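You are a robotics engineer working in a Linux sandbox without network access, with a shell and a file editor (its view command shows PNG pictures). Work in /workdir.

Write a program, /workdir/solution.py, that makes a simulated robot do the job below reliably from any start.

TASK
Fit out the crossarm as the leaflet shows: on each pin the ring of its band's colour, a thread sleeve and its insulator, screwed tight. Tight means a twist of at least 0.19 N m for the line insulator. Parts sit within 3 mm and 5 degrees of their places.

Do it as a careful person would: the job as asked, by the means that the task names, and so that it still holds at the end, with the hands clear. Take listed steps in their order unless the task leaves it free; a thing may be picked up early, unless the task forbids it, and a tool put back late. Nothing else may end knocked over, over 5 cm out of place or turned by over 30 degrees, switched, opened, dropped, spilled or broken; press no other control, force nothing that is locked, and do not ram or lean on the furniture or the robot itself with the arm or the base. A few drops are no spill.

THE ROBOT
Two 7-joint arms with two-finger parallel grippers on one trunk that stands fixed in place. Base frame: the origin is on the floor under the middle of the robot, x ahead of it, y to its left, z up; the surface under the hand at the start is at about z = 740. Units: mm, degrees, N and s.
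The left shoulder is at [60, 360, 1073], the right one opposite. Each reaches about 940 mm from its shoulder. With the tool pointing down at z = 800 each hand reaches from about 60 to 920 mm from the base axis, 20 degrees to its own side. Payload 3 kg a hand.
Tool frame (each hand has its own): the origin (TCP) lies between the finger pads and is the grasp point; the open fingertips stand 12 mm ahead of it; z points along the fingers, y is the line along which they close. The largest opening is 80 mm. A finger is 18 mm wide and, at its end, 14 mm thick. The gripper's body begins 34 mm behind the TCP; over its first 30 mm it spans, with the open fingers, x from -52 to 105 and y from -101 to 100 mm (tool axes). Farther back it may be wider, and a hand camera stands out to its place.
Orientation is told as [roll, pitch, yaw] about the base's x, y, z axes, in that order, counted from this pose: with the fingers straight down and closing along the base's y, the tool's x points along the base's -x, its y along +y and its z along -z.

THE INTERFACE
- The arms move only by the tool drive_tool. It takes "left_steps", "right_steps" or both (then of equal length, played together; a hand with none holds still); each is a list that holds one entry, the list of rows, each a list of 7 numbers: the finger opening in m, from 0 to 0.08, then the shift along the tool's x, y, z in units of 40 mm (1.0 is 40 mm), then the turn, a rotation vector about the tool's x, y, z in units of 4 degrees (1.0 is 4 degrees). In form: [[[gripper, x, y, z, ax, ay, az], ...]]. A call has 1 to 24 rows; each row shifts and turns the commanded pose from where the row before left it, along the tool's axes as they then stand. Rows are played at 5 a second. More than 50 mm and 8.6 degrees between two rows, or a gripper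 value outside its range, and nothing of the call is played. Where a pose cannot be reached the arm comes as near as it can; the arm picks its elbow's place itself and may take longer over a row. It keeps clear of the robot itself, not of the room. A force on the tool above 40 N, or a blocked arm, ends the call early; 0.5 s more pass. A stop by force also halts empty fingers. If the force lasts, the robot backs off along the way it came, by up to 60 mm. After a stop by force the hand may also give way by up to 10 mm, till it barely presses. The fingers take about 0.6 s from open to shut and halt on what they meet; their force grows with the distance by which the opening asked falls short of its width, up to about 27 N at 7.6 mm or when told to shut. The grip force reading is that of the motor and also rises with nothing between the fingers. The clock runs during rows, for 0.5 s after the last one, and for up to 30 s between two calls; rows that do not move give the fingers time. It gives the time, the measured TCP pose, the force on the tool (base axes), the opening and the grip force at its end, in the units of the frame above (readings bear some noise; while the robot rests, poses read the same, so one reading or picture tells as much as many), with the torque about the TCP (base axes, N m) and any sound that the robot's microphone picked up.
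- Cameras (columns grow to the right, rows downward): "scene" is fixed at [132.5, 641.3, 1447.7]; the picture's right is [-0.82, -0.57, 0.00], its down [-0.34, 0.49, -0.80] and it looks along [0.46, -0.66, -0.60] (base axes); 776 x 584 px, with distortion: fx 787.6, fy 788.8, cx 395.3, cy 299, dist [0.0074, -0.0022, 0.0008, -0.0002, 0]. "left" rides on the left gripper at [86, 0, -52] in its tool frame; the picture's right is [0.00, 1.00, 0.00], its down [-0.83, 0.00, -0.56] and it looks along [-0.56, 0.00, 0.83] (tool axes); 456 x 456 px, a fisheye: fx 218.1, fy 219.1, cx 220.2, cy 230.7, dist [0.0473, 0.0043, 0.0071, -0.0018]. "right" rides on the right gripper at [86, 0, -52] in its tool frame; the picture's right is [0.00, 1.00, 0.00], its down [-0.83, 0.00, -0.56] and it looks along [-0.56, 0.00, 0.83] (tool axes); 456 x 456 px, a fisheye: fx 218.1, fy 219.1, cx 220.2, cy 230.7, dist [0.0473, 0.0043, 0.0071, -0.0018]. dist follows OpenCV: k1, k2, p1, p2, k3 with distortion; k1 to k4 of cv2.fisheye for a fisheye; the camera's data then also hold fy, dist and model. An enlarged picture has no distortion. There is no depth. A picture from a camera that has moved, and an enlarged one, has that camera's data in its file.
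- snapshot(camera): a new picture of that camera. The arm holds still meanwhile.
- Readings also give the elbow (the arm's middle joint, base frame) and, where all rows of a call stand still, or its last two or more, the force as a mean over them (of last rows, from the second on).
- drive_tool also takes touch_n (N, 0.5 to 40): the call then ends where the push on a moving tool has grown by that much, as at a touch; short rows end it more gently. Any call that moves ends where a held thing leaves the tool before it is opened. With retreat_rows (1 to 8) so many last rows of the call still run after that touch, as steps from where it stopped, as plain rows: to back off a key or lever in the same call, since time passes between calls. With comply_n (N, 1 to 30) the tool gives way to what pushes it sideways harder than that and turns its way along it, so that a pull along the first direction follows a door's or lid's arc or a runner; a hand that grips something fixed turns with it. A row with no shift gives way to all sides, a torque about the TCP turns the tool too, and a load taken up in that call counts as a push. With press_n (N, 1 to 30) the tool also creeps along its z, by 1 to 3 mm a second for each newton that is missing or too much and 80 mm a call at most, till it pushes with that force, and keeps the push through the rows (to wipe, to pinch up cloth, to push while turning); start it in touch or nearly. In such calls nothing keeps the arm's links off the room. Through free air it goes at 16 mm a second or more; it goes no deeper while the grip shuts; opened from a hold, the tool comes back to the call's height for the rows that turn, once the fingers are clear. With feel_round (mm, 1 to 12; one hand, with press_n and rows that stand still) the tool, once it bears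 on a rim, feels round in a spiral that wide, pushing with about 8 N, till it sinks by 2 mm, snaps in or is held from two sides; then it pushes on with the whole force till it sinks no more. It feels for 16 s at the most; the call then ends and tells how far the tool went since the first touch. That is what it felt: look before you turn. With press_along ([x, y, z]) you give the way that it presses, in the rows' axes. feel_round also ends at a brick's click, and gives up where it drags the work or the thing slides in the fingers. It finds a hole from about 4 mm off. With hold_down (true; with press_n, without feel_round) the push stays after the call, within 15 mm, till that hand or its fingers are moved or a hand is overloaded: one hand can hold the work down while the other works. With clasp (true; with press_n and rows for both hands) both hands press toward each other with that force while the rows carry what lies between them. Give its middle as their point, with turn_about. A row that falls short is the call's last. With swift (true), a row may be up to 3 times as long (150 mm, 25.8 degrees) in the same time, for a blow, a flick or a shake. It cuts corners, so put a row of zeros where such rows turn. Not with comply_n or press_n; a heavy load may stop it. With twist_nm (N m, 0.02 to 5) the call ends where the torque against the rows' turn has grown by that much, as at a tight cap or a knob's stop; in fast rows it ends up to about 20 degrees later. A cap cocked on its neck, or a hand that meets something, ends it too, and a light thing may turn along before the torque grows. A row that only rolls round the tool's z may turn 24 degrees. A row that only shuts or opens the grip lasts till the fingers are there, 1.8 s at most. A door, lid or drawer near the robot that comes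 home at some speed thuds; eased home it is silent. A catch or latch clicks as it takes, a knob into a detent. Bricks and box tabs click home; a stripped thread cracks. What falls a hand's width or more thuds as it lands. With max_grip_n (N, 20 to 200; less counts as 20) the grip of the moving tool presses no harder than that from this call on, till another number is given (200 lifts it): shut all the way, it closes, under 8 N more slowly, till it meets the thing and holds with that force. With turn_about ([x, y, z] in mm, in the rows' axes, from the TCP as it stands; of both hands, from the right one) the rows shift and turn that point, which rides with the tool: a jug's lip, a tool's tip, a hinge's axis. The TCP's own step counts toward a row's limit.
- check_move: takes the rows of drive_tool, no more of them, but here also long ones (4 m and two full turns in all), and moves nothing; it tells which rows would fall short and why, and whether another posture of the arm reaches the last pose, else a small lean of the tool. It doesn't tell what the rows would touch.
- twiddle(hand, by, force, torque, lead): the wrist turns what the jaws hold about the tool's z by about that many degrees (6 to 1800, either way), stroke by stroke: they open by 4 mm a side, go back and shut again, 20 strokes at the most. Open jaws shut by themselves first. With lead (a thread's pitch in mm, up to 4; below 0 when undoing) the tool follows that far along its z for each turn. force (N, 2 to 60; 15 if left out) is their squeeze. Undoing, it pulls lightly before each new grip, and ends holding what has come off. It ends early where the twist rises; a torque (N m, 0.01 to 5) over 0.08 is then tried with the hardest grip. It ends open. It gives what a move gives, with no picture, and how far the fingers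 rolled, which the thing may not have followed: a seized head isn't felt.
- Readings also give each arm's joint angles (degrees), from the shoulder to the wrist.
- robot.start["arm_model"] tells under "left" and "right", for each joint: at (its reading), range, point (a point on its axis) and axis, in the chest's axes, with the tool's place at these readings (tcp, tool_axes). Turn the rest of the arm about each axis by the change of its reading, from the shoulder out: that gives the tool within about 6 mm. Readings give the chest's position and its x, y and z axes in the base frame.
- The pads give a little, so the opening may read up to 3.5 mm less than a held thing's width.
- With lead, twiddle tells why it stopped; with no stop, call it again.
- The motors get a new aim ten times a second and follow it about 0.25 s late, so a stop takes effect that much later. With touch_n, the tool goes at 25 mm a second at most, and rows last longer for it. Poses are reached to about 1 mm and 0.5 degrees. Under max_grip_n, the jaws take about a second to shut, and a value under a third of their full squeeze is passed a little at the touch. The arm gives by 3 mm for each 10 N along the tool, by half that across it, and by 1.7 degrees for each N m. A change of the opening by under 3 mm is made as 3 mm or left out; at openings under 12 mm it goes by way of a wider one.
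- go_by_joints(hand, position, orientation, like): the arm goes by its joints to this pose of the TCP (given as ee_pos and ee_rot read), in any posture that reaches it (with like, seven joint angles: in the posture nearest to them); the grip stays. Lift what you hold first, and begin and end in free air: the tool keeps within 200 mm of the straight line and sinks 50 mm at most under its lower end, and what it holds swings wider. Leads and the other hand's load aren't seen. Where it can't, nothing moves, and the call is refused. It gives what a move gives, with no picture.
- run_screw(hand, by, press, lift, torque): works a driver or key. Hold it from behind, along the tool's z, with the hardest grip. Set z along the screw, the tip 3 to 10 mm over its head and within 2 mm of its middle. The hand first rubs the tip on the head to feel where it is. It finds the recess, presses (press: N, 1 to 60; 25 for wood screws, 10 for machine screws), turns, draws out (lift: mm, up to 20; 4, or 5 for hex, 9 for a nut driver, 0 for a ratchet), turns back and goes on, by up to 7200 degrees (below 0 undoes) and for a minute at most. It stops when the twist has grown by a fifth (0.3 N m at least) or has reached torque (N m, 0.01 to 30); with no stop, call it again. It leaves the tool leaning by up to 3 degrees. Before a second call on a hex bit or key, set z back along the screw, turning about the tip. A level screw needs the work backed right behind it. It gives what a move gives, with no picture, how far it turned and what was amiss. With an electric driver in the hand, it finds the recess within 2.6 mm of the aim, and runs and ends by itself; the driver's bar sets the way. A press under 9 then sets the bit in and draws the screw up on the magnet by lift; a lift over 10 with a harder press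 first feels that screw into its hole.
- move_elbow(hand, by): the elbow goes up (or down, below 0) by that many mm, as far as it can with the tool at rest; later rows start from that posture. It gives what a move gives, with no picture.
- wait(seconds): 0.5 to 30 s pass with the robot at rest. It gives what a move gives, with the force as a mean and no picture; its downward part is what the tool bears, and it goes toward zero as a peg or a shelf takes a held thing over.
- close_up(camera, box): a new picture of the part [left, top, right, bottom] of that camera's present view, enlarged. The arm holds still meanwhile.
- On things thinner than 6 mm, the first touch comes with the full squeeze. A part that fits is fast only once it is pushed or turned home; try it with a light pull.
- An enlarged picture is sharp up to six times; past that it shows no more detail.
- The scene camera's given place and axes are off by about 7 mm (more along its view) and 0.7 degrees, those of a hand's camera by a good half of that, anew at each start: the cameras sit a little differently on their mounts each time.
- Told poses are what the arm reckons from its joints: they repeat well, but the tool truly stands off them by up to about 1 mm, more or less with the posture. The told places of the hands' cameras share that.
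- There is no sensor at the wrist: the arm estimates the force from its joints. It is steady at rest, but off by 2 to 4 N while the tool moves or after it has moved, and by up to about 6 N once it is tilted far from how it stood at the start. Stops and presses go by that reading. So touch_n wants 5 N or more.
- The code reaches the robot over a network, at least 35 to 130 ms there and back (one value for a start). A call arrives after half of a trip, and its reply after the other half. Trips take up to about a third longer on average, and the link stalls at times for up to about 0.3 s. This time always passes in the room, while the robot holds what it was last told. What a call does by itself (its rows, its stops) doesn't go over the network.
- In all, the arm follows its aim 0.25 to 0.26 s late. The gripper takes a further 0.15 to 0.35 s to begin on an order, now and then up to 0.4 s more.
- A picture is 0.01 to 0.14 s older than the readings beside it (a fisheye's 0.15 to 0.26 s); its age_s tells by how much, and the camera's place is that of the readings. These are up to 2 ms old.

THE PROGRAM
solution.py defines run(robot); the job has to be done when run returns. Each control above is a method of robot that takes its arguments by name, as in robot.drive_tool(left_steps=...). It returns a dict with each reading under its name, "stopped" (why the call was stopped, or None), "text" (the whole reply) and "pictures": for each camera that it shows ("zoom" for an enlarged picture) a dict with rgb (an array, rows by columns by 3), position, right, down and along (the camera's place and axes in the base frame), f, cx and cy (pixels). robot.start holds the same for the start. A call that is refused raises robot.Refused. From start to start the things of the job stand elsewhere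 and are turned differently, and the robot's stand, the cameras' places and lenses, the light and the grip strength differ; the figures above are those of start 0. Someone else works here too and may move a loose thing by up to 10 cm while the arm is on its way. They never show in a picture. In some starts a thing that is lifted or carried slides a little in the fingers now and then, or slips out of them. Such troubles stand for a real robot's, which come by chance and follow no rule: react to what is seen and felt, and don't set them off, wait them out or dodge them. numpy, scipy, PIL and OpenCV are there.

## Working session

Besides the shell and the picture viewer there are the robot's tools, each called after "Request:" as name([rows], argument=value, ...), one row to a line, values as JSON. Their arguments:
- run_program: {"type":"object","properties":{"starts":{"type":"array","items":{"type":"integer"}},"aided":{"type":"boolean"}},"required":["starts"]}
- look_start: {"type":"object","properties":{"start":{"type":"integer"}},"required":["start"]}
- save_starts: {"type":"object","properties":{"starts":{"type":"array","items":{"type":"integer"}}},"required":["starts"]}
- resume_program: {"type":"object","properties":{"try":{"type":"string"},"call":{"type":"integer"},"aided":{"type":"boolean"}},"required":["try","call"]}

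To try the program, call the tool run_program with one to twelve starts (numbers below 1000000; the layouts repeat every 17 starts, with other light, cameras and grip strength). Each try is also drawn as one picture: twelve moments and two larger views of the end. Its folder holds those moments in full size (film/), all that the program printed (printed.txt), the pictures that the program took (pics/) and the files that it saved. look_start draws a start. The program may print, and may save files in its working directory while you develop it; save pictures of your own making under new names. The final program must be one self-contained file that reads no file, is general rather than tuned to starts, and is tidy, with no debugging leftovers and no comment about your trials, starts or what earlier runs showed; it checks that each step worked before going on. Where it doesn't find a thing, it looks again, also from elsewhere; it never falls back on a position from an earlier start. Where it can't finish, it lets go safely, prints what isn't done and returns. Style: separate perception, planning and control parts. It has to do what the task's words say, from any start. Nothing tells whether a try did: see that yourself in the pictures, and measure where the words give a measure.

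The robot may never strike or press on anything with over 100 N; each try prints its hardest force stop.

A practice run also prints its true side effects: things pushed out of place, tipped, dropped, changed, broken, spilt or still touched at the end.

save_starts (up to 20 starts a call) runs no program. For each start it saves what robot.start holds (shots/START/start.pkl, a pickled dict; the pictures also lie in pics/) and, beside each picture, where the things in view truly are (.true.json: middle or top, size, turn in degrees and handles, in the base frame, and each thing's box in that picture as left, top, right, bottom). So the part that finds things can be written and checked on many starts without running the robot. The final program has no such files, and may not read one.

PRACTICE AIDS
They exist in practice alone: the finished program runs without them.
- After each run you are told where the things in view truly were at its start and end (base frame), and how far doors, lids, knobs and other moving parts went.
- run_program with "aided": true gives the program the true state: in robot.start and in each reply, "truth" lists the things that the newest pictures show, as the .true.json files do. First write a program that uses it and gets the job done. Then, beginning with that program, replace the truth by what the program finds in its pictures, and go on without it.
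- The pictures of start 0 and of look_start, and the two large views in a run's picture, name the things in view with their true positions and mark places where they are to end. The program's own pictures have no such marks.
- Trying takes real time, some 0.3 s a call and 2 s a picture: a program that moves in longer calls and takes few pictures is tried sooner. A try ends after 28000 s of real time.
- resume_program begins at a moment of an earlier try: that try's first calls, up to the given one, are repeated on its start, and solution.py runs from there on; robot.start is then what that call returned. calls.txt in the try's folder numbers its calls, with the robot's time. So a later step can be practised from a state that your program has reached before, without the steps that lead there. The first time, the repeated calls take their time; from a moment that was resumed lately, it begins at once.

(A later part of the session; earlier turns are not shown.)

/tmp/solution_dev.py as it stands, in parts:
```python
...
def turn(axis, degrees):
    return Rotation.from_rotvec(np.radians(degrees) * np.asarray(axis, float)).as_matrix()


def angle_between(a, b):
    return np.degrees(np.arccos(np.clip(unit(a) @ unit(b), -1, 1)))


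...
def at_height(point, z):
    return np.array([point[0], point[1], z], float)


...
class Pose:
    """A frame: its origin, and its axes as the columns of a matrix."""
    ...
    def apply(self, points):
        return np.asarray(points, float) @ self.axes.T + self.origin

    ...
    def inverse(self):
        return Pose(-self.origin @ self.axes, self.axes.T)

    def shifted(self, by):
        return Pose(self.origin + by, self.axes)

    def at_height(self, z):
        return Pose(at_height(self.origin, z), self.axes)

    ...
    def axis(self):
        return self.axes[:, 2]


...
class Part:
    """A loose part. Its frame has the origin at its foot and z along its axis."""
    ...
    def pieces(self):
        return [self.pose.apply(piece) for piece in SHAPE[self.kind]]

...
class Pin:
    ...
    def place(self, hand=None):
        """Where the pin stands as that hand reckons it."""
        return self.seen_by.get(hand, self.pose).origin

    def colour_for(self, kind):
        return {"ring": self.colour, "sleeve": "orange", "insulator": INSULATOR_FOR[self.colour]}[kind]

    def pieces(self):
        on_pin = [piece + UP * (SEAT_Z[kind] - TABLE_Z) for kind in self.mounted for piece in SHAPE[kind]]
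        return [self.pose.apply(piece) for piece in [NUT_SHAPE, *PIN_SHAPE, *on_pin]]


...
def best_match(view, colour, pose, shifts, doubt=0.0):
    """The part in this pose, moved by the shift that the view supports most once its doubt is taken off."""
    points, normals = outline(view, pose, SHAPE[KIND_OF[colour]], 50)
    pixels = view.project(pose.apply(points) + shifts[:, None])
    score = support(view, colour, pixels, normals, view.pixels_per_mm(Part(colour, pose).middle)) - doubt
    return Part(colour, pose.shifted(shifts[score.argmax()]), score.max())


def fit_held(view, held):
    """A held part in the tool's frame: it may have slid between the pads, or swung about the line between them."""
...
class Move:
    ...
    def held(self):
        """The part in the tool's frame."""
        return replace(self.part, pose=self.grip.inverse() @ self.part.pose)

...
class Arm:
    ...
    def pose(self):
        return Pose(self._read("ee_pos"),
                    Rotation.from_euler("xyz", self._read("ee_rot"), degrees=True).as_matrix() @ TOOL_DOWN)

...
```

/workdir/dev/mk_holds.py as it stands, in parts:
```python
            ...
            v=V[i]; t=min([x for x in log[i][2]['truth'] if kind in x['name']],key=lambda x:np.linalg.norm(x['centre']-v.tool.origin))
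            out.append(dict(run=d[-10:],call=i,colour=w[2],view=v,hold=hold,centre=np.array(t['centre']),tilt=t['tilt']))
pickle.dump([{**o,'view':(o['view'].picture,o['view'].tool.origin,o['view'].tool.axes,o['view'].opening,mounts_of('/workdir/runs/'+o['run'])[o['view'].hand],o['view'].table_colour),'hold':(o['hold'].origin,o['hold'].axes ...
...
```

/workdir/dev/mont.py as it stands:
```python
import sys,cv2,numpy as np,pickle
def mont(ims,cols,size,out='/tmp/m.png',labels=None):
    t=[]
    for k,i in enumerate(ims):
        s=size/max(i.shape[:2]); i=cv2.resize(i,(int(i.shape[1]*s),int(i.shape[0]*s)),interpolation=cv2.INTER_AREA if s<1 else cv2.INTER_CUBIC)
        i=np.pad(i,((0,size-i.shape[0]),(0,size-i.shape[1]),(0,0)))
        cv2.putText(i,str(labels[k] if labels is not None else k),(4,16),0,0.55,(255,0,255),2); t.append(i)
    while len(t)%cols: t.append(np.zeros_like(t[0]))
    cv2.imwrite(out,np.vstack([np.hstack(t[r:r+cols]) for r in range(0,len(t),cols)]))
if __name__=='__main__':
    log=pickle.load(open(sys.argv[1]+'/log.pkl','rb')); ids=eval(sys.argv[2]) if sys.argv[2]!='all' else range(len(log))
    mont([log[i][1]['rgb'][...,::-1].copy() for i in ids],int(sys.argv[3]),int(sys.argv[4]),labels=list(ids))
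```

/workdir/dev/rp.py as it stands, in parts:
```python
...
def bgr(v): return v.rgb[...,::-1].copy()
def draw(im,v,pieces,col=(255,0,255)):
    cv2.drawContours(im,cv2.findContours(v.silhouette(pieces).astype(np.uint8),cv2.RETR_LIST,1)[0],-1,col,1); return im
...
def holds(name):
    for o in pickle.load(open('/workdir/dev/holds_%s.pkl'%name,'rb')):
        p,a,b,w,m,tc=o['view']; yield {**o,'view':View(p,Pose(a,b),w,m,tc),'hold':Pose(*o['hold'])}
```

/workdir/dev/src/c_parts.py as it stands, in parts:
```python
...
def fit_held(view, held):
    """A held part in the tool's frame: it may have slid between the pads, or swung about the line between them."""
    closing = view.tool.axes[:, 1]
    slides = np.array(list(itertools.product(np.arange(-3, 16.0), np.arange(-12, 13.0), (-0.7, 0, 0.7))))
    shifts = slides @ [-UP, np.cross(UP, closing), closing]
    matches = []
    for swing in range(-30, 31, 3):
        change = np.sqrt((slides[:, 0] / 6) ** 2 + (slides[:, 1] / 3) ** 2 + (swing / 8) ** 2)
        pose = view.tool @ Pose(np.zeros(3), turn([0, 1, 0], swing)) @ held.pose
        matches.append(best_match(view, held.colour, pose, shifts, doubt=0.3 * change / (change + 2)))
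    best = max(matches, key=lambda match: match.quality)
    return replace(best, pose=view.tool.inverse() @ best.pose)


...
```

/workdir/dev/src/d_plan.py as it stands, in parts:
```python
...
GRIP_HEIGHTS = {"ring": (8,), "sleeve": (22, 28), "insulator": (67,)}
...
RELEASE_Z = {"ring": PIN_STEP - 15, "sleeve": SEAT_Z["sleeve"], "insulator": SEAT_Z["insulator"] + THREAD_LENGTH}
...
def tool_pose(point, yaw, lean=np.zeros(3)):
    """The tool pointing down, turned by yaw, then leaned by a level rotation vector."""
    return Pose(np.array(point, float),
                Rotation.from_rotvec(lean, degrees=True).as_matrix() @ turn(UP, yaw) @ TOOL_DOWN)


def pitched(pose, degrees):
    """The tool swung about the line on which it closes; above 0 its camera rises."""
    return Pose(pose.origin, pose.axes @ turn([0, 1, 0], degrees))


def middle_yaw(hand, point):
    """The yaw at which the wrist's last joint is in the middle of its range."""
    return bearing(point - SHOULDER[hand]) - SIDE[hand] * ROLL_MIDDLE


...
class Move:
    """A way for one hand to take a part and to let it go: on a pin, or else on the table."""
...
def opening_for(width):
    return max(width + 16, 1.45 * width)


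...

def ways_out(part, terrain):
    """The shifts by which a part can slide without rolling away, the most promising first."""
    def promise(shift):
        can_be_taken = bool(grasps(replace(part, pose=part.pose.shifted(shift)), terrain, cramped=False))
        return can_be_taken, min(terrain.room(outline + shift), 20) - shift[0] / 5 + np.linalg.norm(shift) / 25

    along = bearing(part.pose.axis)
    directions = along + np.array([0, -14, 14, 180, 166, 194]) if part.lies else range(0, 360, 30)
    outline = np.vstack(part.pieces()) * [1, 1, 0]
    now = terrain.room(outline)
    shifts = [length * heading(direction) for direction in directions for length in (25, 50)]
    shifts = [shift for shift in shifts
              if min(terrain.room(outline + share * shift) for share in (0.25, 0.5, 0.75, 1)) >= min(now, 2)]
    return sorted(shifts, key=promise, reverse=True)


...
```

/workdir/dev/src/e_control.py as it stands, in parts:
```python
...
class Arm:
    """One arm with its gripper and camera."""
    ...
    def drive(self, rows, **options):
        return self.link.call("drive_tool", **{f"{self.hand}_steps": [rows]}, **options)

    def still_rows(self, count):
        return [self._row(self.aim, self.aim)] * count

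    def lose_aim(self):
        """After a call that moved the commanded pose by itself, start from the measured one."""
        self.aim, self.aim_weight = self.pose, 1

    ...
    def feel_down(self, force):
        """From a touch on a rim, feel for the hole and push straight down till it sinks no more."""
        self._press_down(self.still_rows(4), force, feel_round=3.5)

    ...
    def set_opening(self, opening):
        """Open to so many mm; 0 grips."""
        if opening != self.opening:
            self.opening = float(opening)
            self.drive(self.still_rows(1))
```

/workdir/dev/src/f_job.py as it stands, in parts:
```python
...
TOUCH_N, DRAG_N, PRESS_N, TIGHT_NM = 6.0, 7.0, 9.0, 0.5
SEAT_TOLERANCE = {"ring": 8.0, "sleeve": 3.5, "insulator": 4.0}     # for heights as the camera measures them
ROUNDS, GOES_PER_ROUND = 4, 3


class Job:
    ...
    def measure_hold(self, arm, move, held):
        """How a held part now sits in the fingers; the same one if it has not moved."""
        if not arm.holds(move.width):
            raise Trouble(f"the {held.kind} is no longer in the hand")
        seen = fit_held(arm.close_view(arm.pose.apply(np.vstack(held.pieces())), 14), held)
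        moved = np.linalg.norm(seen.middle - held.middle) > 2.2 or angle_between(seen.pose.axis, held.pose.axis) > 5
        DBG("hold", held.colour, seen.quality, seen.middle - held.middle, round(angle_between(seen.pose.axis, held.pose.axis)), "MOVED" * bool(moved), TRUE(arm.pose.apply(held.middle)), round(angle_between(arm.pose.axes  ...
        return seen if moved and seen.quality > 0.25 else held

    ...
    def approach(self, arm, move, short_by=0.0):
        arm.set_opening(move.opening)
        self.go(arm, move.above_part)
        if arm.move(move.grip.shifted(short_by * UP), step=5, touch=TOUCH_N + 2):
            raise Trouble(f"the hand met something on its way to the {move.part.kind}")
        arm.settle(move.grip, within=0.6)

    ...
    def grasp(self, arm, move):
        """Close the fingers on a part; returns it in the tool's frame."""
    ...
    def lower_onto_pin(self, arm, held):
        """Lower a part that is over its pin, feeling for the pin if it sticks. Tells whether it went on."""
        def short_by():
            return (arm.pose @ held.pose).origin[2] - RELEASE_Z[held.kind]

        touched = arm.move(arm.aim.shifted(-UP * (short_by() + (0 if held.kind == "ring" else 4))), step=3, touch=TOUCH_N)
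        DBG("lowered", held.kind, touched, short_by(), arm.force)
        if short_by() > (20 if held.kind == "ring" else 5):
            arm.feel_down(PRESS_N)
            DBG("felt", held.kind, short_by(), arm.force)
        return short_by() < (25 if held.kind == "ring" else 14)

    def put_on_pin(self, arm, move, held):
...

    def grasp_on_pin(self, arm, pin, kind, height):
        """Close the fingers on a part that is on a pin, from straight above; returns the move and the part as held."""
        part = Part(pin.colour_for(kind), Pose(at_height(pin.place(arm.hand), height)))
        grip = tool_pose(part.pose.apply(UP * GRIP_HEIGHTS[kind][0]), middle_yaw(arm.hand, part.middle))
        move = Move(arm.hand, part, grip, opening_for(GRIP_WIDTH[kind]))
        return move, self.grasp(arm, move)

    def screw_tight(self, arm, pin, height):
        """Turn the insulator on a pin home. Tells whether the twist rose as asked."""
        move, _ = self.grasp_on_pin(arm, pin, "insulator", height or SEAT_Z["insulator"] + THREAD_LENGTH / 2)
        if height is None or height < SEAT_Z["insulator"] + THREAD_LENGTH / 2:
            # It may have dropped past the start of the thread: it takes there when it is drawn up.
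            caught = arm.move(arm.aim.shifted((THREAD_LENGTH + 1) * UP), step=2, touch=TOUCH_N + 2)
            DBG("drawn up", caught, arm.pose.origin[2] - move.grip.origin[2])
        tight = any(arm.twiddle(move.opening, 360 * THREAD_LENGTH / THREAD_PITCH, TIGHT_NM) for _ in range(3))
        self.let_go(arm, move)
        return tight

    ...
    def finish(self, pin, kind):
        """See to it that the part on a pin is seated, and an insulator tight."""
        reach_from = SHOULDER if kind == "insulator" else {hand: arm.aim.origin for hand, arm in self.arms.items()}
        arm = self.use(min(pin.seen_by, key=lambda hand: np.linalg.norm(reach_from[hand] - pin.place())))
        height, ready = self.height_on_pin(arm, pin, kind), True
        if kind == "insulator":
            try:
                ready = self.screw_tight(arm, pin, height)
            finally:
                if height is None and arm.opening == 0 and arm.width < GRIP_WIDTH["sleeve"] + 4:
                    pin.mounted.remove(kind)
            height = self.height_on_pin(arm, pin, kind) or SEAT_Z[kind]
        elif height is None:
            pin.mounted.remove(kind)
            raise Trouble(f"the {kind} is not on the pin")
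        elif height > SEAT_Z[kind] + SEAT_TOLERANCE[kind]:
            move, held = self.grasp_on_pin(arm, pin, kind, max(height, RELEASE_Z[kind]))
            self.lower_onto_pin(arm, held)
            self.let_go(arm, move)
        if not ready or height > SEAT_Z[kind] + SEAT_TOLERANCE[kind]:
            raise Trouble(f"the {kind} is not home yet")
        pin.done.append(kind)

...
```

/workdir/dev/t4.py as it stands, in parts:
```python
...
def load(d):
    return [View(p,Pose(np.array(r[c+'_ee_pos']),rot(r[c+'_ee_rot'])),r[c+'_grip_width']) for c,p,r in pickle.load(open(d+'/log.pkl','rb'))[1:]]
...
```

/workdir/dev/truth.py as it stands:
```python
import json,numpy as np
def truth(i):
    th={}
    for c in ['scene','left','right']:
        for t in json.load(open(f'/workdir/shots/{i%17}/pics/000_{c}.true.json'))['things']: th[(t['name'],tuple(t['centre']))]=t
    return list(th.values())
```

View /tmp/m.png

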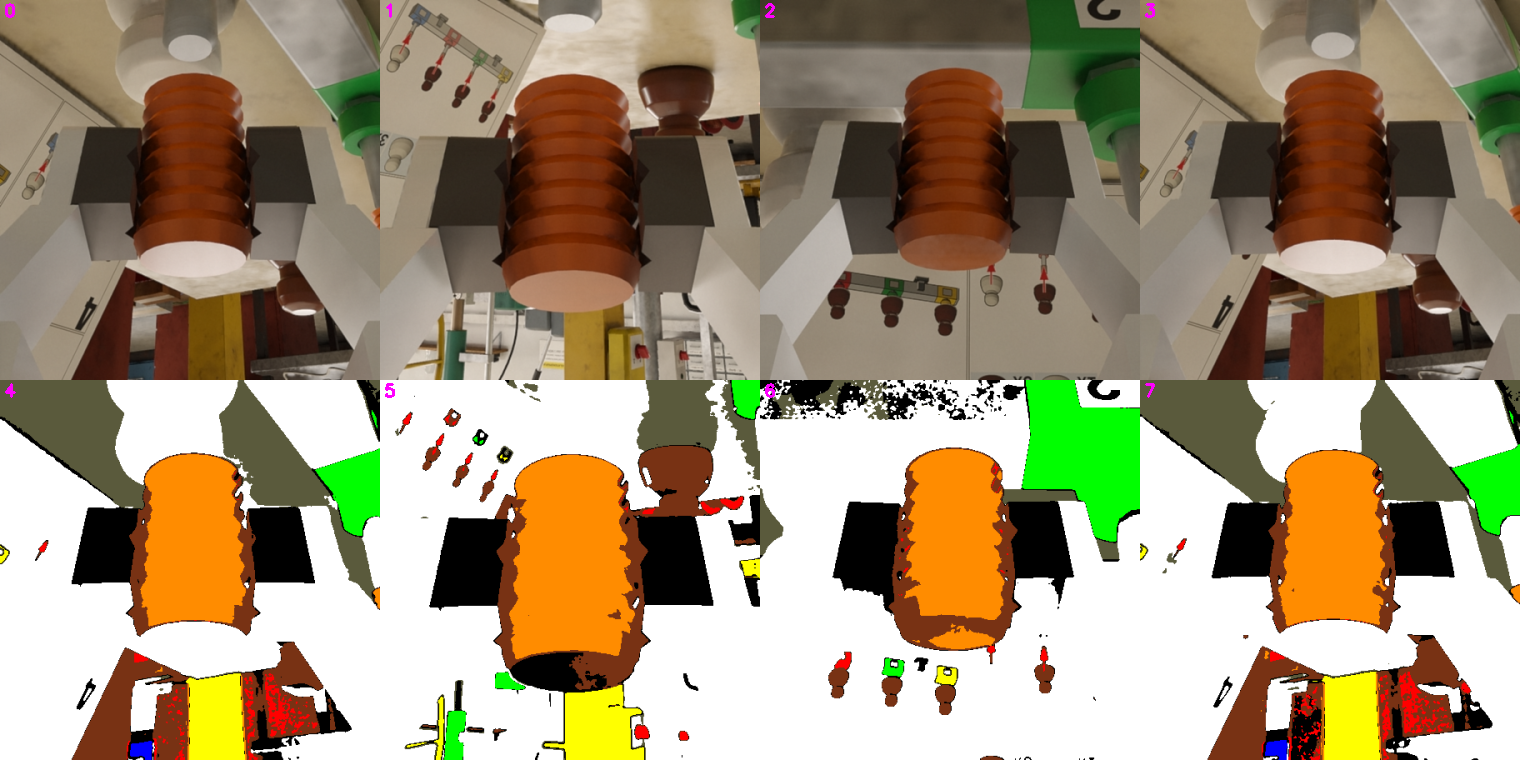

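```bash
cd /workdir/dev; ls t2[2-9].py t3*.py | while read f; do echo "$f: $(head -1 $f | cut -c1-120)"; done; grep -l holds_ *.py; sed -n 1,60p src/c_edges.py | head -5; grep -n "def outline" -A22 src/*.py | cut -d- -f3- | head -40; python3 mk_holds.py 025
```

```text
t22.py: from rp import *
t23.py: from rp import *
t24.py: from rp import *
t25.py: from rp import *
t26.py: from rp import *
t27.py: from rp import *
t28.py: from rp import *
t29.py: from rp import *
t3.py: from vis import *
t30.py: from t9 import *
t31.py: from rp import *
t32.py: # single part near the bar: is there any grasp?
t33.py: import pickle,sys,numpy as np
t34.py: from rp import *
t35.py: from rp import *
mk_holds.py
rp.py
def outline(view, pose, shape, count=90):
    """Points on the silhouette of a shape, in its own frame, and their outward normals in the picture."""
    pieces = [pose.apply(piece) for piece in shape]
    points, normals = [], []
    for piece, placed in zip(shape, pieces):
src/c_edges.py:1:def outline(view, pose, shape, count=90):
    """Points on the silhouette of a shape, in its own frame, and their outward normals in the picture."""
    pieces = [pose.apply(piece) for piece in shape]
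    points, normals = [], []
    for piece, placed in zip(shape, pieces):
        pixels = view.project(placed)
        loop = cv2.convexHull(pixels.astype(np.float32), returnPoints=False)[:, 0]
        loop = np.append(loop, loop[0])
        sides = np.diff(pixels[loop], axis=0)
        lengths = np.maximum(np.linalg.norm(sides, axis=1), 1e-9)
        at = (np.arange(count) + 0.5) * lengths.sum() / count
        k = np.minimum(np.searchsorted(np.cumsum(lengths), at), len(lengths) - 1)
        short = ((np.cumsum(lengths)[k] - at) / lengths[k])[:, None]
        points.append(piece[loop[k]] * short + piece[loop[k + 1]] * (1 - short))
        normals.append(sides[k, ::-1] * [1, -1] / lengths[k, None])
    points, normals = np.vstack(points), np.vstack(normals)
    if len(shape) == 1:
        return points, normals
    outer = view.shows(view.project(pose.apply(points)) + 2 * normals, view.silhouette(pieces))
    return points[outer], normals[outer]


@dataclass(eq=False)Traceback (most recent call last):
  File "/workdir/dev/mk_holds.py", line 18, in <module>
    pickle.dump([{**o,'view':(o['view'].picture,o['view'].tool.origin,o['view'].tool.axes,o['view'].opening,mounts_of('/workdir/runs/'+o['run'])[o['view'].hand],o['view'].table_colour),'hold':(o['hold'].origin,o['hold'].axes)} for o in out],open('holds_%s.pkl'%sys.argv[1],'wb'))
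                                                                                                            ~~~~~~~~~^^^^^^^^^^^^^^^^^^^^^^^^^^^
  File "/workdir/dev/rp.py", line 36, in mounts_of
    t=open(d+'/debug.txt').read()
      ~~~~^^^^^^^^^^^^^^^^
FileNotFoundError: [Errno 2] No such file or directory: '/workdir/runs/25_start34/debug.txt'
```

```bash
cd /workdir/dev; sed -i 's/run=d\[-10:\]/run=os.path.basename(d)/' mk_holds.py; for r in 025 022 021; do python3 mk_holds.py $r; done; ls -la holds*; sed -n 40,80p rp.py; sed -n 140,175p src/b_view.py
```

```text
131
104
51
-rw-r--r-- 1 agent agent 50605280 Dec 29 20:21 holds_017.pkl
-rw-r--r-- 1 agent agent 31863715 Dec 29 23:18 holds_021.pkl
-rw-r--r-- 1 agent agent 64976682 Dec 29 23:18 holds_022.pkl
-rw-r--r-- 1 agent agent 81845013 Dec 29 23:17 holds_025.pkl
def dbg(d,key):
    return [(int(l[1:l.index(']')]),l.strip()) for l in open(d+'/debug.txt') if l.startswith('[') and l.split(' ',1)[1].startswith(key)]
def holds(name):
    for o in pickle.load(open('/workdir/dev/holds_%s.pkl'%name,'rb')):
        p,a,b,w,m,tc=o['view']; yield {**o,'view':View(p,Pose(a,b),w,m,tc),'hold':Pose(*o['hold'])}
                if len(hull):
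                    cv2.fillConvexPoly(mask, np.round(hull * 8).astype(np.int32), 1, shift=3)
        if grow:
            mask = cv2.dilate(mask, cv2.getStructuringElement(cv2.MORPH_ELLIPSE, (2 * grow + 1,) * 2))
        return mask > 0

    def _slabs(self, piece):
        """A long prism looks concave in a fisheye: cut it into short ones."""
        if not self.fisheye or len(piece) not in (6, 8):
            return [piece]
        one, other = np.split(piece, 2)
        cuts = [one + t * (other - one) for t in np.linspace(0, 1, 2 + int(np.linalg.norm(other[0] - one[0]) / 60))]
        return [np.vstack(pair) for pair in zip(cuts, cuts[1:])]

    @cached_property
    def blind(self):
        """Pixels outside the lens's circle or covered by the camera's own hand."""
        mask = np.zeros(self.rgb.shape[:2], bool)
        if self.fisheye:
            rows, columns = np.indices(mask.shape)
            mask |= np.hypot(columns - self.centre[0], rows - self.centre[1]) > 1.19 * self.focal[0]
        if self.tool is not None:
            boxes = finger_boxes(self.opening) + [((-19, y, -60), (19, y + 34, -PALM)) for y in range(-102, 102, 34)]
            mask |= self.silhouette([self.tool.apply(box_corners(*box)) for box in boxes], grow=4)
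        return mask

    def shows(self, pixels, hidden=None):
        hidden = self.blind if hidden is None else hidden | self.blind
        index = np.round(np.clip(pixels, 0, self.size - 1)).astype(int)
        return np.all((pixels >= 1) & (pixels <= self.size - 2), -1) & ~hidden[index[..., 1], index[..., 0]]

    def share(self, material, points, hidden=None):
        """How much the visible ones of these points look like the material, and how many are visible."""
        pixels = self.project(points)
        visible = self.shows(pixels, hidden)
        total = (sample(self.looks_like(material), pixels) * visible).sum(-1)
```

```bash
cd /workdir/dev; cat > t36.py <<'E'
from rp import *
import importlib
def score(names,fit=None,show=True):
    fit=fit or fit_held
    rows=[]
    for name in names:
        for o in holds(name):
            v=o['view']; held=Part(o['colour'],o['hold'])
            seen=fit(v,held)
            moved=np.linalg.norm(seen.middle-held.middle)>2.2 or angle_between(seen.pose.axis,held.pose.axis)>5
            use=seen if moved and seen.quality>0.25 else held
            e=v.tool.apply(use.middle)-o['centre']; t=angle_between(v.tool.axes@use.pose.axis,UP)-o['tilt']
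            e0=v.tool.apply(held.middle)-o['centre']
            rows.append((np.linalg.norm(e),abs(t),moved,np.linalg.norm(e0)))
            if show and (moved or np.linalg.norm(e)>3.2): print(o['run'][-11:],o['call'],o['colour'],'q',round(seen.quality,2),'moved',int(moved),'err',e.round(1),round(t),'nominal err',e0.round(1),round(angle_between(v.tool.axes@held.pose.axis,UP)-o['tilt']))
    rows=np.array(rows,float); print(len(rows),'moved',rows[:,2].sum(),'bad',(rows[:,0]>3.2).sum(),(rows[:,1]>5).sum(),'nominal bad',(rows[:,3]>3.2).sum())
if __name__=='__main__': score(sys.argv[1:])
E
time python3 t36.py 025 022 021 017
```

```text
025_start34 137 orange q 0.67 moved 1 err [0.  0.6 0.6] -2 nominal err [ 0.5 -1.5 -0.4] -2
025_start39 157 orange q 0.52 moved 1 err [ 2.9  5.9 -5.2] 16 nominal err [-0.3 -1.   0. ] 0
025_start42 168 orange q 0.62 moved 1 err [ 1.5 -2.6 -1.2] 3 nominal err [ 0.1 -0.3  0. ] 0
025_start43 97 red q 0.75 moved 0 err [-0.4  4.6 -0.3] 0 nominal err [-0.4  4.6 -0.3] 0
022_start14 269 brown q 0.65 moved 1 err [ 0.9  2.5 -5.1] 0 nominal err [-0.1  0.6 -0.1] 0
022_start14 271 brown q 0.65 moved 1 err [ 1.   2.2 -5.4] 0 nominal err [-0.   0.3 -0.4] 0
022_start15 102 red q 0.69 moved 1 err [0.3 1.2 1.6] 0 nominal err [-0.3  1.4  4.6] 0
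022_start15 104 red q 0.67 moved 1 err [ 0.5  1.3 -1.1] 0 nominal err [0.5 1.3 3.9] 0
367 moved 7.0 bad 5 1 nominal bad 3
real	2m16.557s
user	2m15.254s
sys	0m1.529s
```

```bash
cd /workdir/dev; cat > t37.py <<'E'
from rp import *
ims=[];keep=[]
want={('025_start39',157),('025_start42',168),('022_start14',269),('025_start43',97),('022_start15',102),('025_start34',137)}
for name in ('025','022'):
    for o in holds(name):
        if (o['run'],o['call']) in want:
            v=o['view']; held=Part(o['colour'],o['hold']); seen=fit_held(v,held)
            im=bgr(v); draw(im,v,[v.tool.apply(p) for p in held.pieces()],(0,255,0)); draw(im,v,[v.tool.apply(p) for p in seen.pieces()])
            ims.append(im); print(o['run'],o['call'],seen.quality,best_match(v,held.colour,v.tool@held.pose,np.array([[0,0,0.]])).quality, v.table_colour)
mont(ims,3,460)
E
python3 t37.py
```

```text
025_start34 137 0.6656436438027327 0.14937064226935892 [0.182 0.305 4.976]
025_start39 157 0.5173156441820843 0.426956545922064 [0.12  0.261 5.171]
025_start42 168 0.6173133763117618 0.5737075805664062 [0.153 0.295 4.806]
025_start43 97 0.745388025995938 0.3720315142375667 [0.139 0.285 5.129]
022_start14 269 0.6469279448105291 0.6221579968089789 [0.113 0.268 5.089]
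022_start15 102 0.6920079729033679 0.15387074947357177 [0.048 0.181 5.158]
```

View /tmp/m.png

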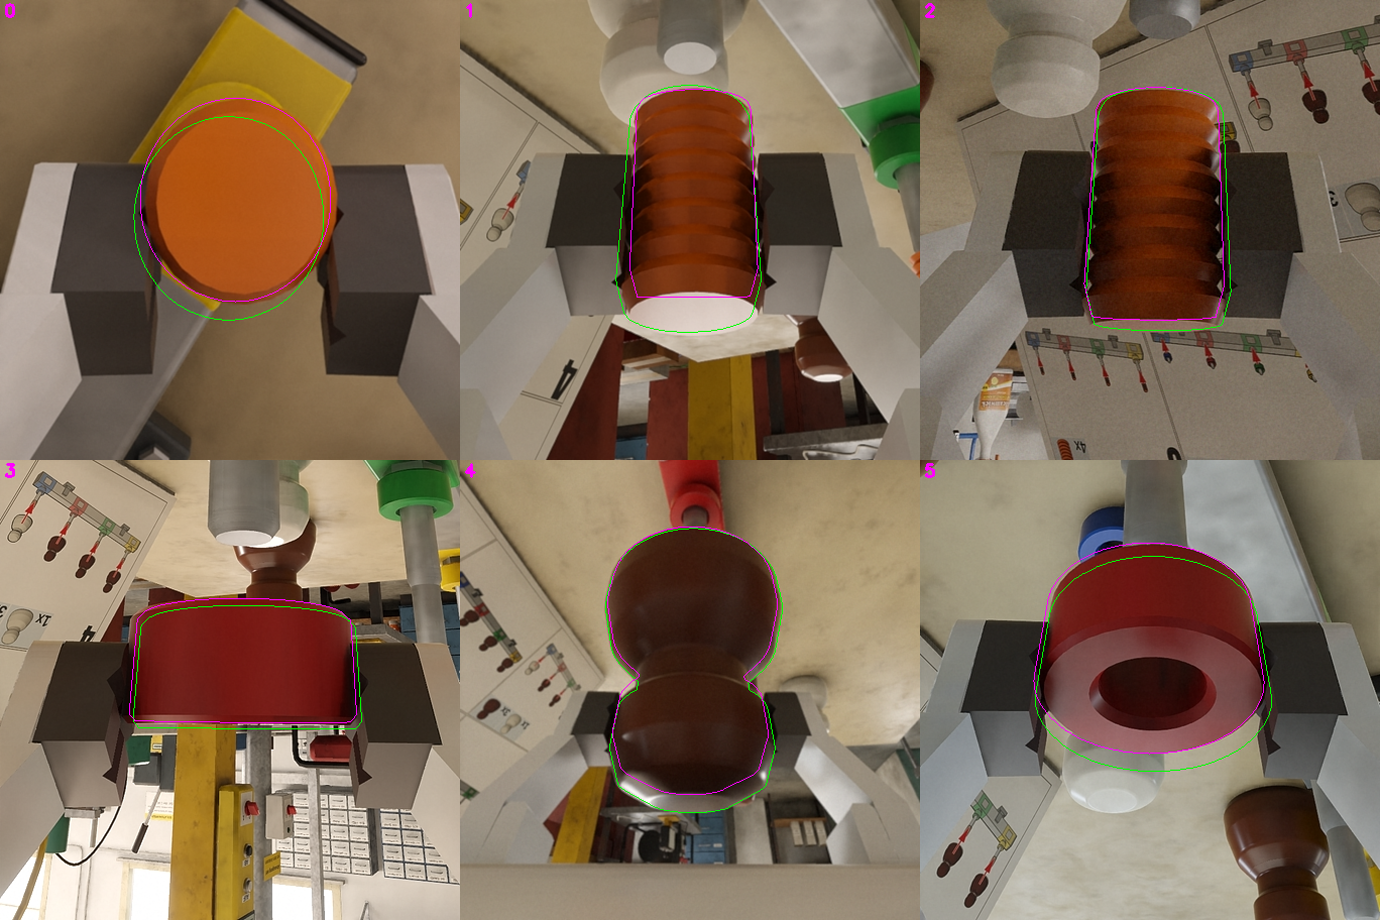

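```bash
cd /workdir/dev; cat > t38.py <<'E'
from rp import *
def both(view, held):
    closing = view.tool.axes[:, 1]
    slides = np.array(list(itertools.product(np.arange(-3, 16.0), np.arange(-12, 13.0), (-0.7, 0, 0.7))))
    shifts = slides @ [-UP, np.cross(UP, closing), closing]
    best=fit_held(view,held)
    un=best_match(view, held.colour, view.tool @ held.pose, shifts[np.linalg.norm(shifts, axis=1) < 1.7])
    return best,un.quality
rng=np.random.default_rng(0); out=[]
for name in sys.argv[1:]:
    for n,o in enumerate(holds(name)):
        v=o['view']; true=Part(o['colour'],o['hold'])
        if np.linalg.norm(v.tool.apply(true.middle)-o['centre'])>2.2: continue
        cases={'none':(0,0,0)}
        k=['down4','down9','side4','swing10','swing20'][n%5]
        cases[k]={'down4':(4,0,0),'down9':(9,0,0),'side4':(0,4*rng.choice([-1,1]),0),'swing10':(0,0,10*rng.choice([-1,1])),'swing20':(2,0,20*rng.choice([-1,1]))}[k]
        for k,(dn,sd,sw) in cases.items():
            c=v.tool.axes[:,1]; p=(v.tool@true.pose).shifted(dn*UP-sd*np.cross(UP,c))
            held=Part(o['colour'],Pose(np.zeros(3),turn([0,1,0],-sw))@v.tool.inverse()@p)
            b,u=both(v,held)
            out.append((true.kind,k,b.quality,u,np.linalg.norm(b.middle-true.middle),angle_between(b.pose.axis,true.pose.axis),np.linalg.norm(b.middle-held.middle)>2.2 or angle_between(b.pose.axis,held.pose.axis)>5))
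pickle.dump(out,open('/tmp/fh_%s.pkl'%sys.argv[1],'wb'))
E
(python3 t38.py 025 & python3 t38.py 022 021; wait); python3 - <<'E'
import pickle,numpy as np
o=pickle.load(open('/tmp/fh_025.pkl','rb'))+pickle.load(open('/tmp/fh_022.pkl','rb'))
for kind in ('ring','sleeve','insulator'):
  for k in ['none','down4','down9','side4','swing10','swing20']:
    r=np.array([x[2:] for x in o if x[0]==kind and x[1]==k],float)
    g=r[:,0]-r[:,1]
    print(kind,k,len(r),'old moved',int(r[:,4].sum()),'new',[int((g>t).sum()) for t in (0,0.03,0.06,0.1)],'gain',np.percentile(g,[0,25,50,100]).round(2),'good fit',int(((r[:,2]<2.5)&(r[:,3]<5)).sum()), g[r[:,4]>0].round(2) if k=='none' else '')
E
```

```text
ring none 86 old moved 0 new [0, 0, 0, 0] gain [-0.05 -0.02 -0.    0.  ] good fit 86 []
ring down4 17 old moved 17 new [17, 17, 17, 17] gain [0.16 0.3  0.47 0.58] good fit 17 
ring down9 15 old moved 15 new [15, 15, 15, 15] gain [0.43 0.56 0.57 0.64] good fit 15 
ring side4 18 old moved 13 new [15, 15, 15, 13] gain [-0.05  0.1   0.25  0.51] good fit 6 
ring swing10 22 old moved 19 new [22, 22, 21, 18] gain [0.04 0.14 0.19 0.45] good fit 9 
ring swing20 14 old moved 14 new [14, 14, 14, 12] gain [0.07 0.23 0.33 0.55] good fit 6 
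sleeve none 95 old moved 3 new [4, 2, 2, 2] gain [-0.05 -0.02 -0.01  0.15] good fit 93 [ 0.15 -0.01  0.02]
sleeve down4 18 old moved 18 new [18, 18, 18, 17] gain [0.07 0.24 0.35 0.52] good fit 17 
sleeve down9 19 old moved 19 new [19, 19, 19, 19] gain [0.2  0.32 0.35 0.52] good fit 13 
sleeve side4 20 old moved 15 new [18, 18, 17, 17] gain [-0.05  0.15  0.22  0.47] good fit 7 
sleeve swing10 16 old moved 14 new [13, 12, 12, 8] gain [-0.03  0.06  0.11  0.21] good fit 8 
sleeve swing20 22 old moved 20 new [18, 17, 16, 13] gain [-0.02  0.06  0.18  0.4 ] good fit 6 
insulator none 101 old moved 2 new [2, 0, 0, 0] gain [-0.05 -0.02 -0.01  0.02] good fit 99 [0.02 0.02]
insulator down4 22 old moved 21 new [21, 19, 19, 18] gain [-0.03  0.11  0.14  0.25] good fit 18 
insulator down9 22 old moved 22 new [22, 22, 22, 22] gain [0.15 0.28 0.36 0.46] good fit 9 
insulator side4 19 old moved 14 new [19, 18, 16, 11] gain [0.01 0.08 0.14 0.31] good fit 11 
insulator swing10 19 old moved 19 new [19, 19, 19, 18] gain [0.08 0.2  0.25 0.36] good fit 15 
insulator swing20 19 old moved 19 new [19, 19, 19, 16] gain [0.07 0.23 0.32 0.42] good fit 8 
```

```bash
cd /workdir/dev; cp -r src src_v3; python3 - <<'E'
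def sub(f,a,b):
    p='src/'+f; s=open(p).read(); assert s.count(a)==1,(f,a,s.count(a)); open(p,'w').write(s.replace(a,b))
sub('c_parts.py','''    """A held part in the tool's frame: it may have slid between the pads, or swung about the line between them."""
''','''    """A held part in the tool's frame; the same one unless it has clearly slid or swung between the pads."""
''')
sub('c_parts.py','''    return replace(best, pose=view.tool.inverse() @ best.pose)
''','''    unmoved = best_match(view, held.colour, view.tool @ held.pose, shifts[np.linalg.norm(shifts, axis=1) < 1.7])
    DBG("fit held", best.quality, unmoved.quality)
    if best.quality < max(unmoved.quality + 0.04, 0.25):
        return held
    return replace(best, pose=view.tool.inverse() @ best.pose)
''')
sub('f_job.py','''        moved = np.linalg.norm(seen.middle - held.middle) > 2.2 or angle_between(seen.pose.axis, held.pose.axis) > 5
''','')
sub('f_job.py','"MOVED" * bool(moved)','"MOVED" * (seen is not held)')
sub('f_job.py','return seen if moved and seen.quality > 0.25 else held','return seen')
sub('f_job.py','''        arm.set_opening(move.opening)
        self.under_way = None
''','''        arm.release(move.opening)
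        self.under_way = None
''')
sub('e_control.py','''            self.drive(self.still_rows(1))

''','''            self.drive(self.still_rows(1))

    def release(self, opening):
        """Open from a grip. A part that clings to one pad pulls the hand aside; rocking the hand frees it."""
        gripping = self.pose
        self.set_opening(opening)
        if np.linalg.norm(self.pose.origin - gripping.origin) > 4:
            DBG("clings", self.pose.origin - gripping.origin)
            self.move(min((pitched(self.aim, way * 22) for way in (1, -1)), key=lambda pose: pose.axis[2]), self.aim)

''')
sub('f_job.py','''        touched = arm.move(arm.aim.shifted(-UP * (short_by() + (0 if held.kind == "ring" else 4))), step=3, touch=TOUCH_N)
        DBG("lowered", held.kind, touched, short_by(), arm.force)
        if short_by() > (20 if held.kind == "ring" else 5):
            arm.feel_down(PRESS_N)
            DBG("felt", held.kind, short_by(), arm.force)
        return short_by() < (25 if held.kind == "ring" else 14)
''','''        stages, stuck_above, on_below = LOWERING[held.kind]
        for end, step in stages:
            if short_by() > end and arm.move(arm.aim.shifted((end - short_by()) * UP), step=step, touch=TOUCH_N):
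                break
        DBG("lowered", held.kind, short_by(), arm.force)
        if short_by() > stuck_above:
            arm.feel_down(PRESS_N)
            DBG("felt", held.kind, short_by(), arm.force)
        return short_by() < on_below
''')
sub('f_job.py','''ROUNDS, GOES_PER_ROUND = 4, 3
''','''# Lowering onto a pin, in heights over the place of release: its stages as (end, mm per row),
# the height above which a part that has stopped is stuck on a rim, and that below which it is on the pin.
LOWERING = {"ring": ([(0, 3)], 20, 25), "sleeve": ([(-4, 3)], 5, 14), "insulator": ([(6, 3), (-4, 1)], 5, 14)}
ROUNDS, GOES_PER_ROUND = 4, 3
''')
sub('f_job.py','''    def grasp_on_pin(self, arm, pin, kind, height):
        """Close the fingers on a part that is on a pin, from straight above; returns the move and the part as held."""
        part = Part(pin.colour_for(kind), Pose(at_height(pin.place(arm.hand), height)))
        grip = tool_pose(part.pose.apply(UP * GRIP_HEIGHTS[kind][0]), middle_yaw(arm.hand, part.middle))
        move = Move(arm.hand, part, grip, opening_for(GRIP_WIDTH[kind]))
        return move, self.grasp(arm, move)

''','')
sub('f_job.py','''        move, _ = self.grasp_on_pin(arm, pin, "insulator", height or SEAT_Z["insulator"] + THREAD_LENGTH / 2)
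        if height is None or height < SEAT_Z["insulator"] + THREAD_LENGTH / 2:
            # It may have dropped past the start of the thread: it takes there when it is drawn up.
            caught = arm.move(arm.aim.shifted((THREAD_LENGTH + 1) * UP), step=2, touch=TOUCH_N + 2)
            DBG("drawn up", caught, arm.pose.origin[2] - move.grip.origin[2])
''','''        half_way = SEAT_Z["insulator"] + THREAD_LENGTH / 2
        move = grasp_on_pin(arm.hand, pin, "insulator", height or half_way)
        if height and height > half_way:
            self.approach(arm, move)
        else:
            # It may have dropped past the start of the thread: it takes there when it is drawn up.
            self.grasp(arm, move)
            arm.move(arm.aim.shifted((THREAD_LENGTH + 1) * UP), step=2, touch=TOUCH_N + 2)
            DBG("drawn up", arm.pose.origin[2] - move.grip.origin[2])
''')
sub('f_job.py','''            move, held = self.grasp_on_pin(arm, pin, kind, max(height, RELEASE_Z[kind]))
            self.lower_onto_pin(arm, held)
''','''            move = grasp_on_pin(arm.hand, pin, kind, max(height, RELEASE_Z[kind]))
            self.lower_onto_pin(arm, self.grasp(arm, move))
''')
sub('d_plan.py','''def ways_out(part, terrain):''','''def grasp_on_pin(hand, pin, kind, height):
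    """The way to take hold of a part whose foot is at this height on a pin: from straight above."""
    part = Part(pin.colour_for(kind), Pose(at_height(pin.place(hand), height)))
    grip = tool_pose(part.pose.apply(UP * GRIP_HEIGHTS[kind][0]), middle_yaw(hand, part.middle))
    return Move(hand, part, grip, opening_for(GRIP_WIDTH[kind]))


def ways_out(part, terrain):''')
E
cat > /tmp/tail.py <<'E'

def run(robot):
    class L:
        def __init__(s): s.readings=robot.start
        def call(s,c,**k):
            s.readings=getattr(robot,c)(**k); r=s.readings; print(c,r['right_ee_pos'],r['right_ee_rot'],r['right_contact_force'],r['stopped']); return r
    arm=Arm.__new__(Arm); arm.link=L(); arm.hand='right'; arm.opening=0; arm.shaken=False; arm.lose_aim()
    arm.release(37)
    arm.move(arm.aim.shifted(50*UP))
def DBG(*a): print(*a)
E
cat src/*.py /tmp/tail.py > ../solution.py
```

```text
(no output)
```

Request:
resume_program(try="025_start37", call=183)

```text
start 37: the program ran to its end; ended at 342 s after 3 calls; force stops 0; side effects: none; picture: runs/031_start37/film.png
truly, at the start (base frame, mm): phase ring middle [349.0, -50.0, 748.0], turned 82.0 degrees; thread sleeve middle [653.0, -2.0, 755.0], turned 82.0 degrees; phase ring middle [525.0, 51.0, 748.0], turned -30.0 degrees; thread sleeve middle [639.0, 81.0, 755.0], turned -18.0 degrees; phase ring middle [466.0, 117.0, 748.0], turned -26.0 degrees; thread sleeve middle [417.0, -34.0, 755.0], turned -6.0 degrees; phase ring middle [472.0, -34.0, 748.0], turned 144.0 degrees; thread sleeve middle [483.0, -141.0, 755.0], turned 44.0 degrees; line insulator middle [661.0, 444.0, 782.0], turned -108.0 degrees; line insulator middle [687.0, -107.0, 782.0], turned -86.0 degrees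; line insulator middle [687.0, -316.0, 782.0], turned -90.0 degrees; line insulator middle [695.0, 294.0, 782.0], turned 92.0 degrees
truly, at the end (base frame, mm): phase ring middle [571.0, 370.0, 806.0], turned 177.0 degrees; thread sleeve middle [570.0, 170.0, 867.0], turned 110.0 degrees; phase ring middle [571.0, 170.0, 806.0], turned -96.0 degrees; thread sleeve middle [571.0, 370.0, 867.0], turned -61.0 degrees; phase ring middle [570.0, -30.0, 806.0], turned -88.0 degrees; thread sleeve middle [570.0, -30.0, 867.0], turned -21.0 degrees; phase ring middle [571.0, -230.0, 806.0], turned -172.0 degrees; thread sleeve middle [483.0, -141.0, 755.0], turned 44.0 degrees; line insulator middle [661.0, 444.0, 782.0], turned -108.0 degrees; line insulator middle [687.0, -107.0, 782.0], turned -86.0 degrees; line insulator middle [687.0, -316.0, 782.0], turned -90.0 degrees; line insulator middle [695.0, 294.0, 782.0], turned 92.0 degrees; leaflet middle [852.0, 17.0, 873.0], turned -88.0 degrees
drive_tool [563.3, -29.2, 874.3] [0.1, 0.3, 75.3] [-16.0, -0.4, 3.3] None
clings [-5.8  1.2  0. ]
drive_tool [568.7, -30.6, 874.4] [0.2, -0.1, 75.2] [1.7, 0.2, -1.9] None
drive_tool [568.9, -30.9, 924.2] [-0.1, 0.1, 75.1] [0.2, 0.3, -1.4] None
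```

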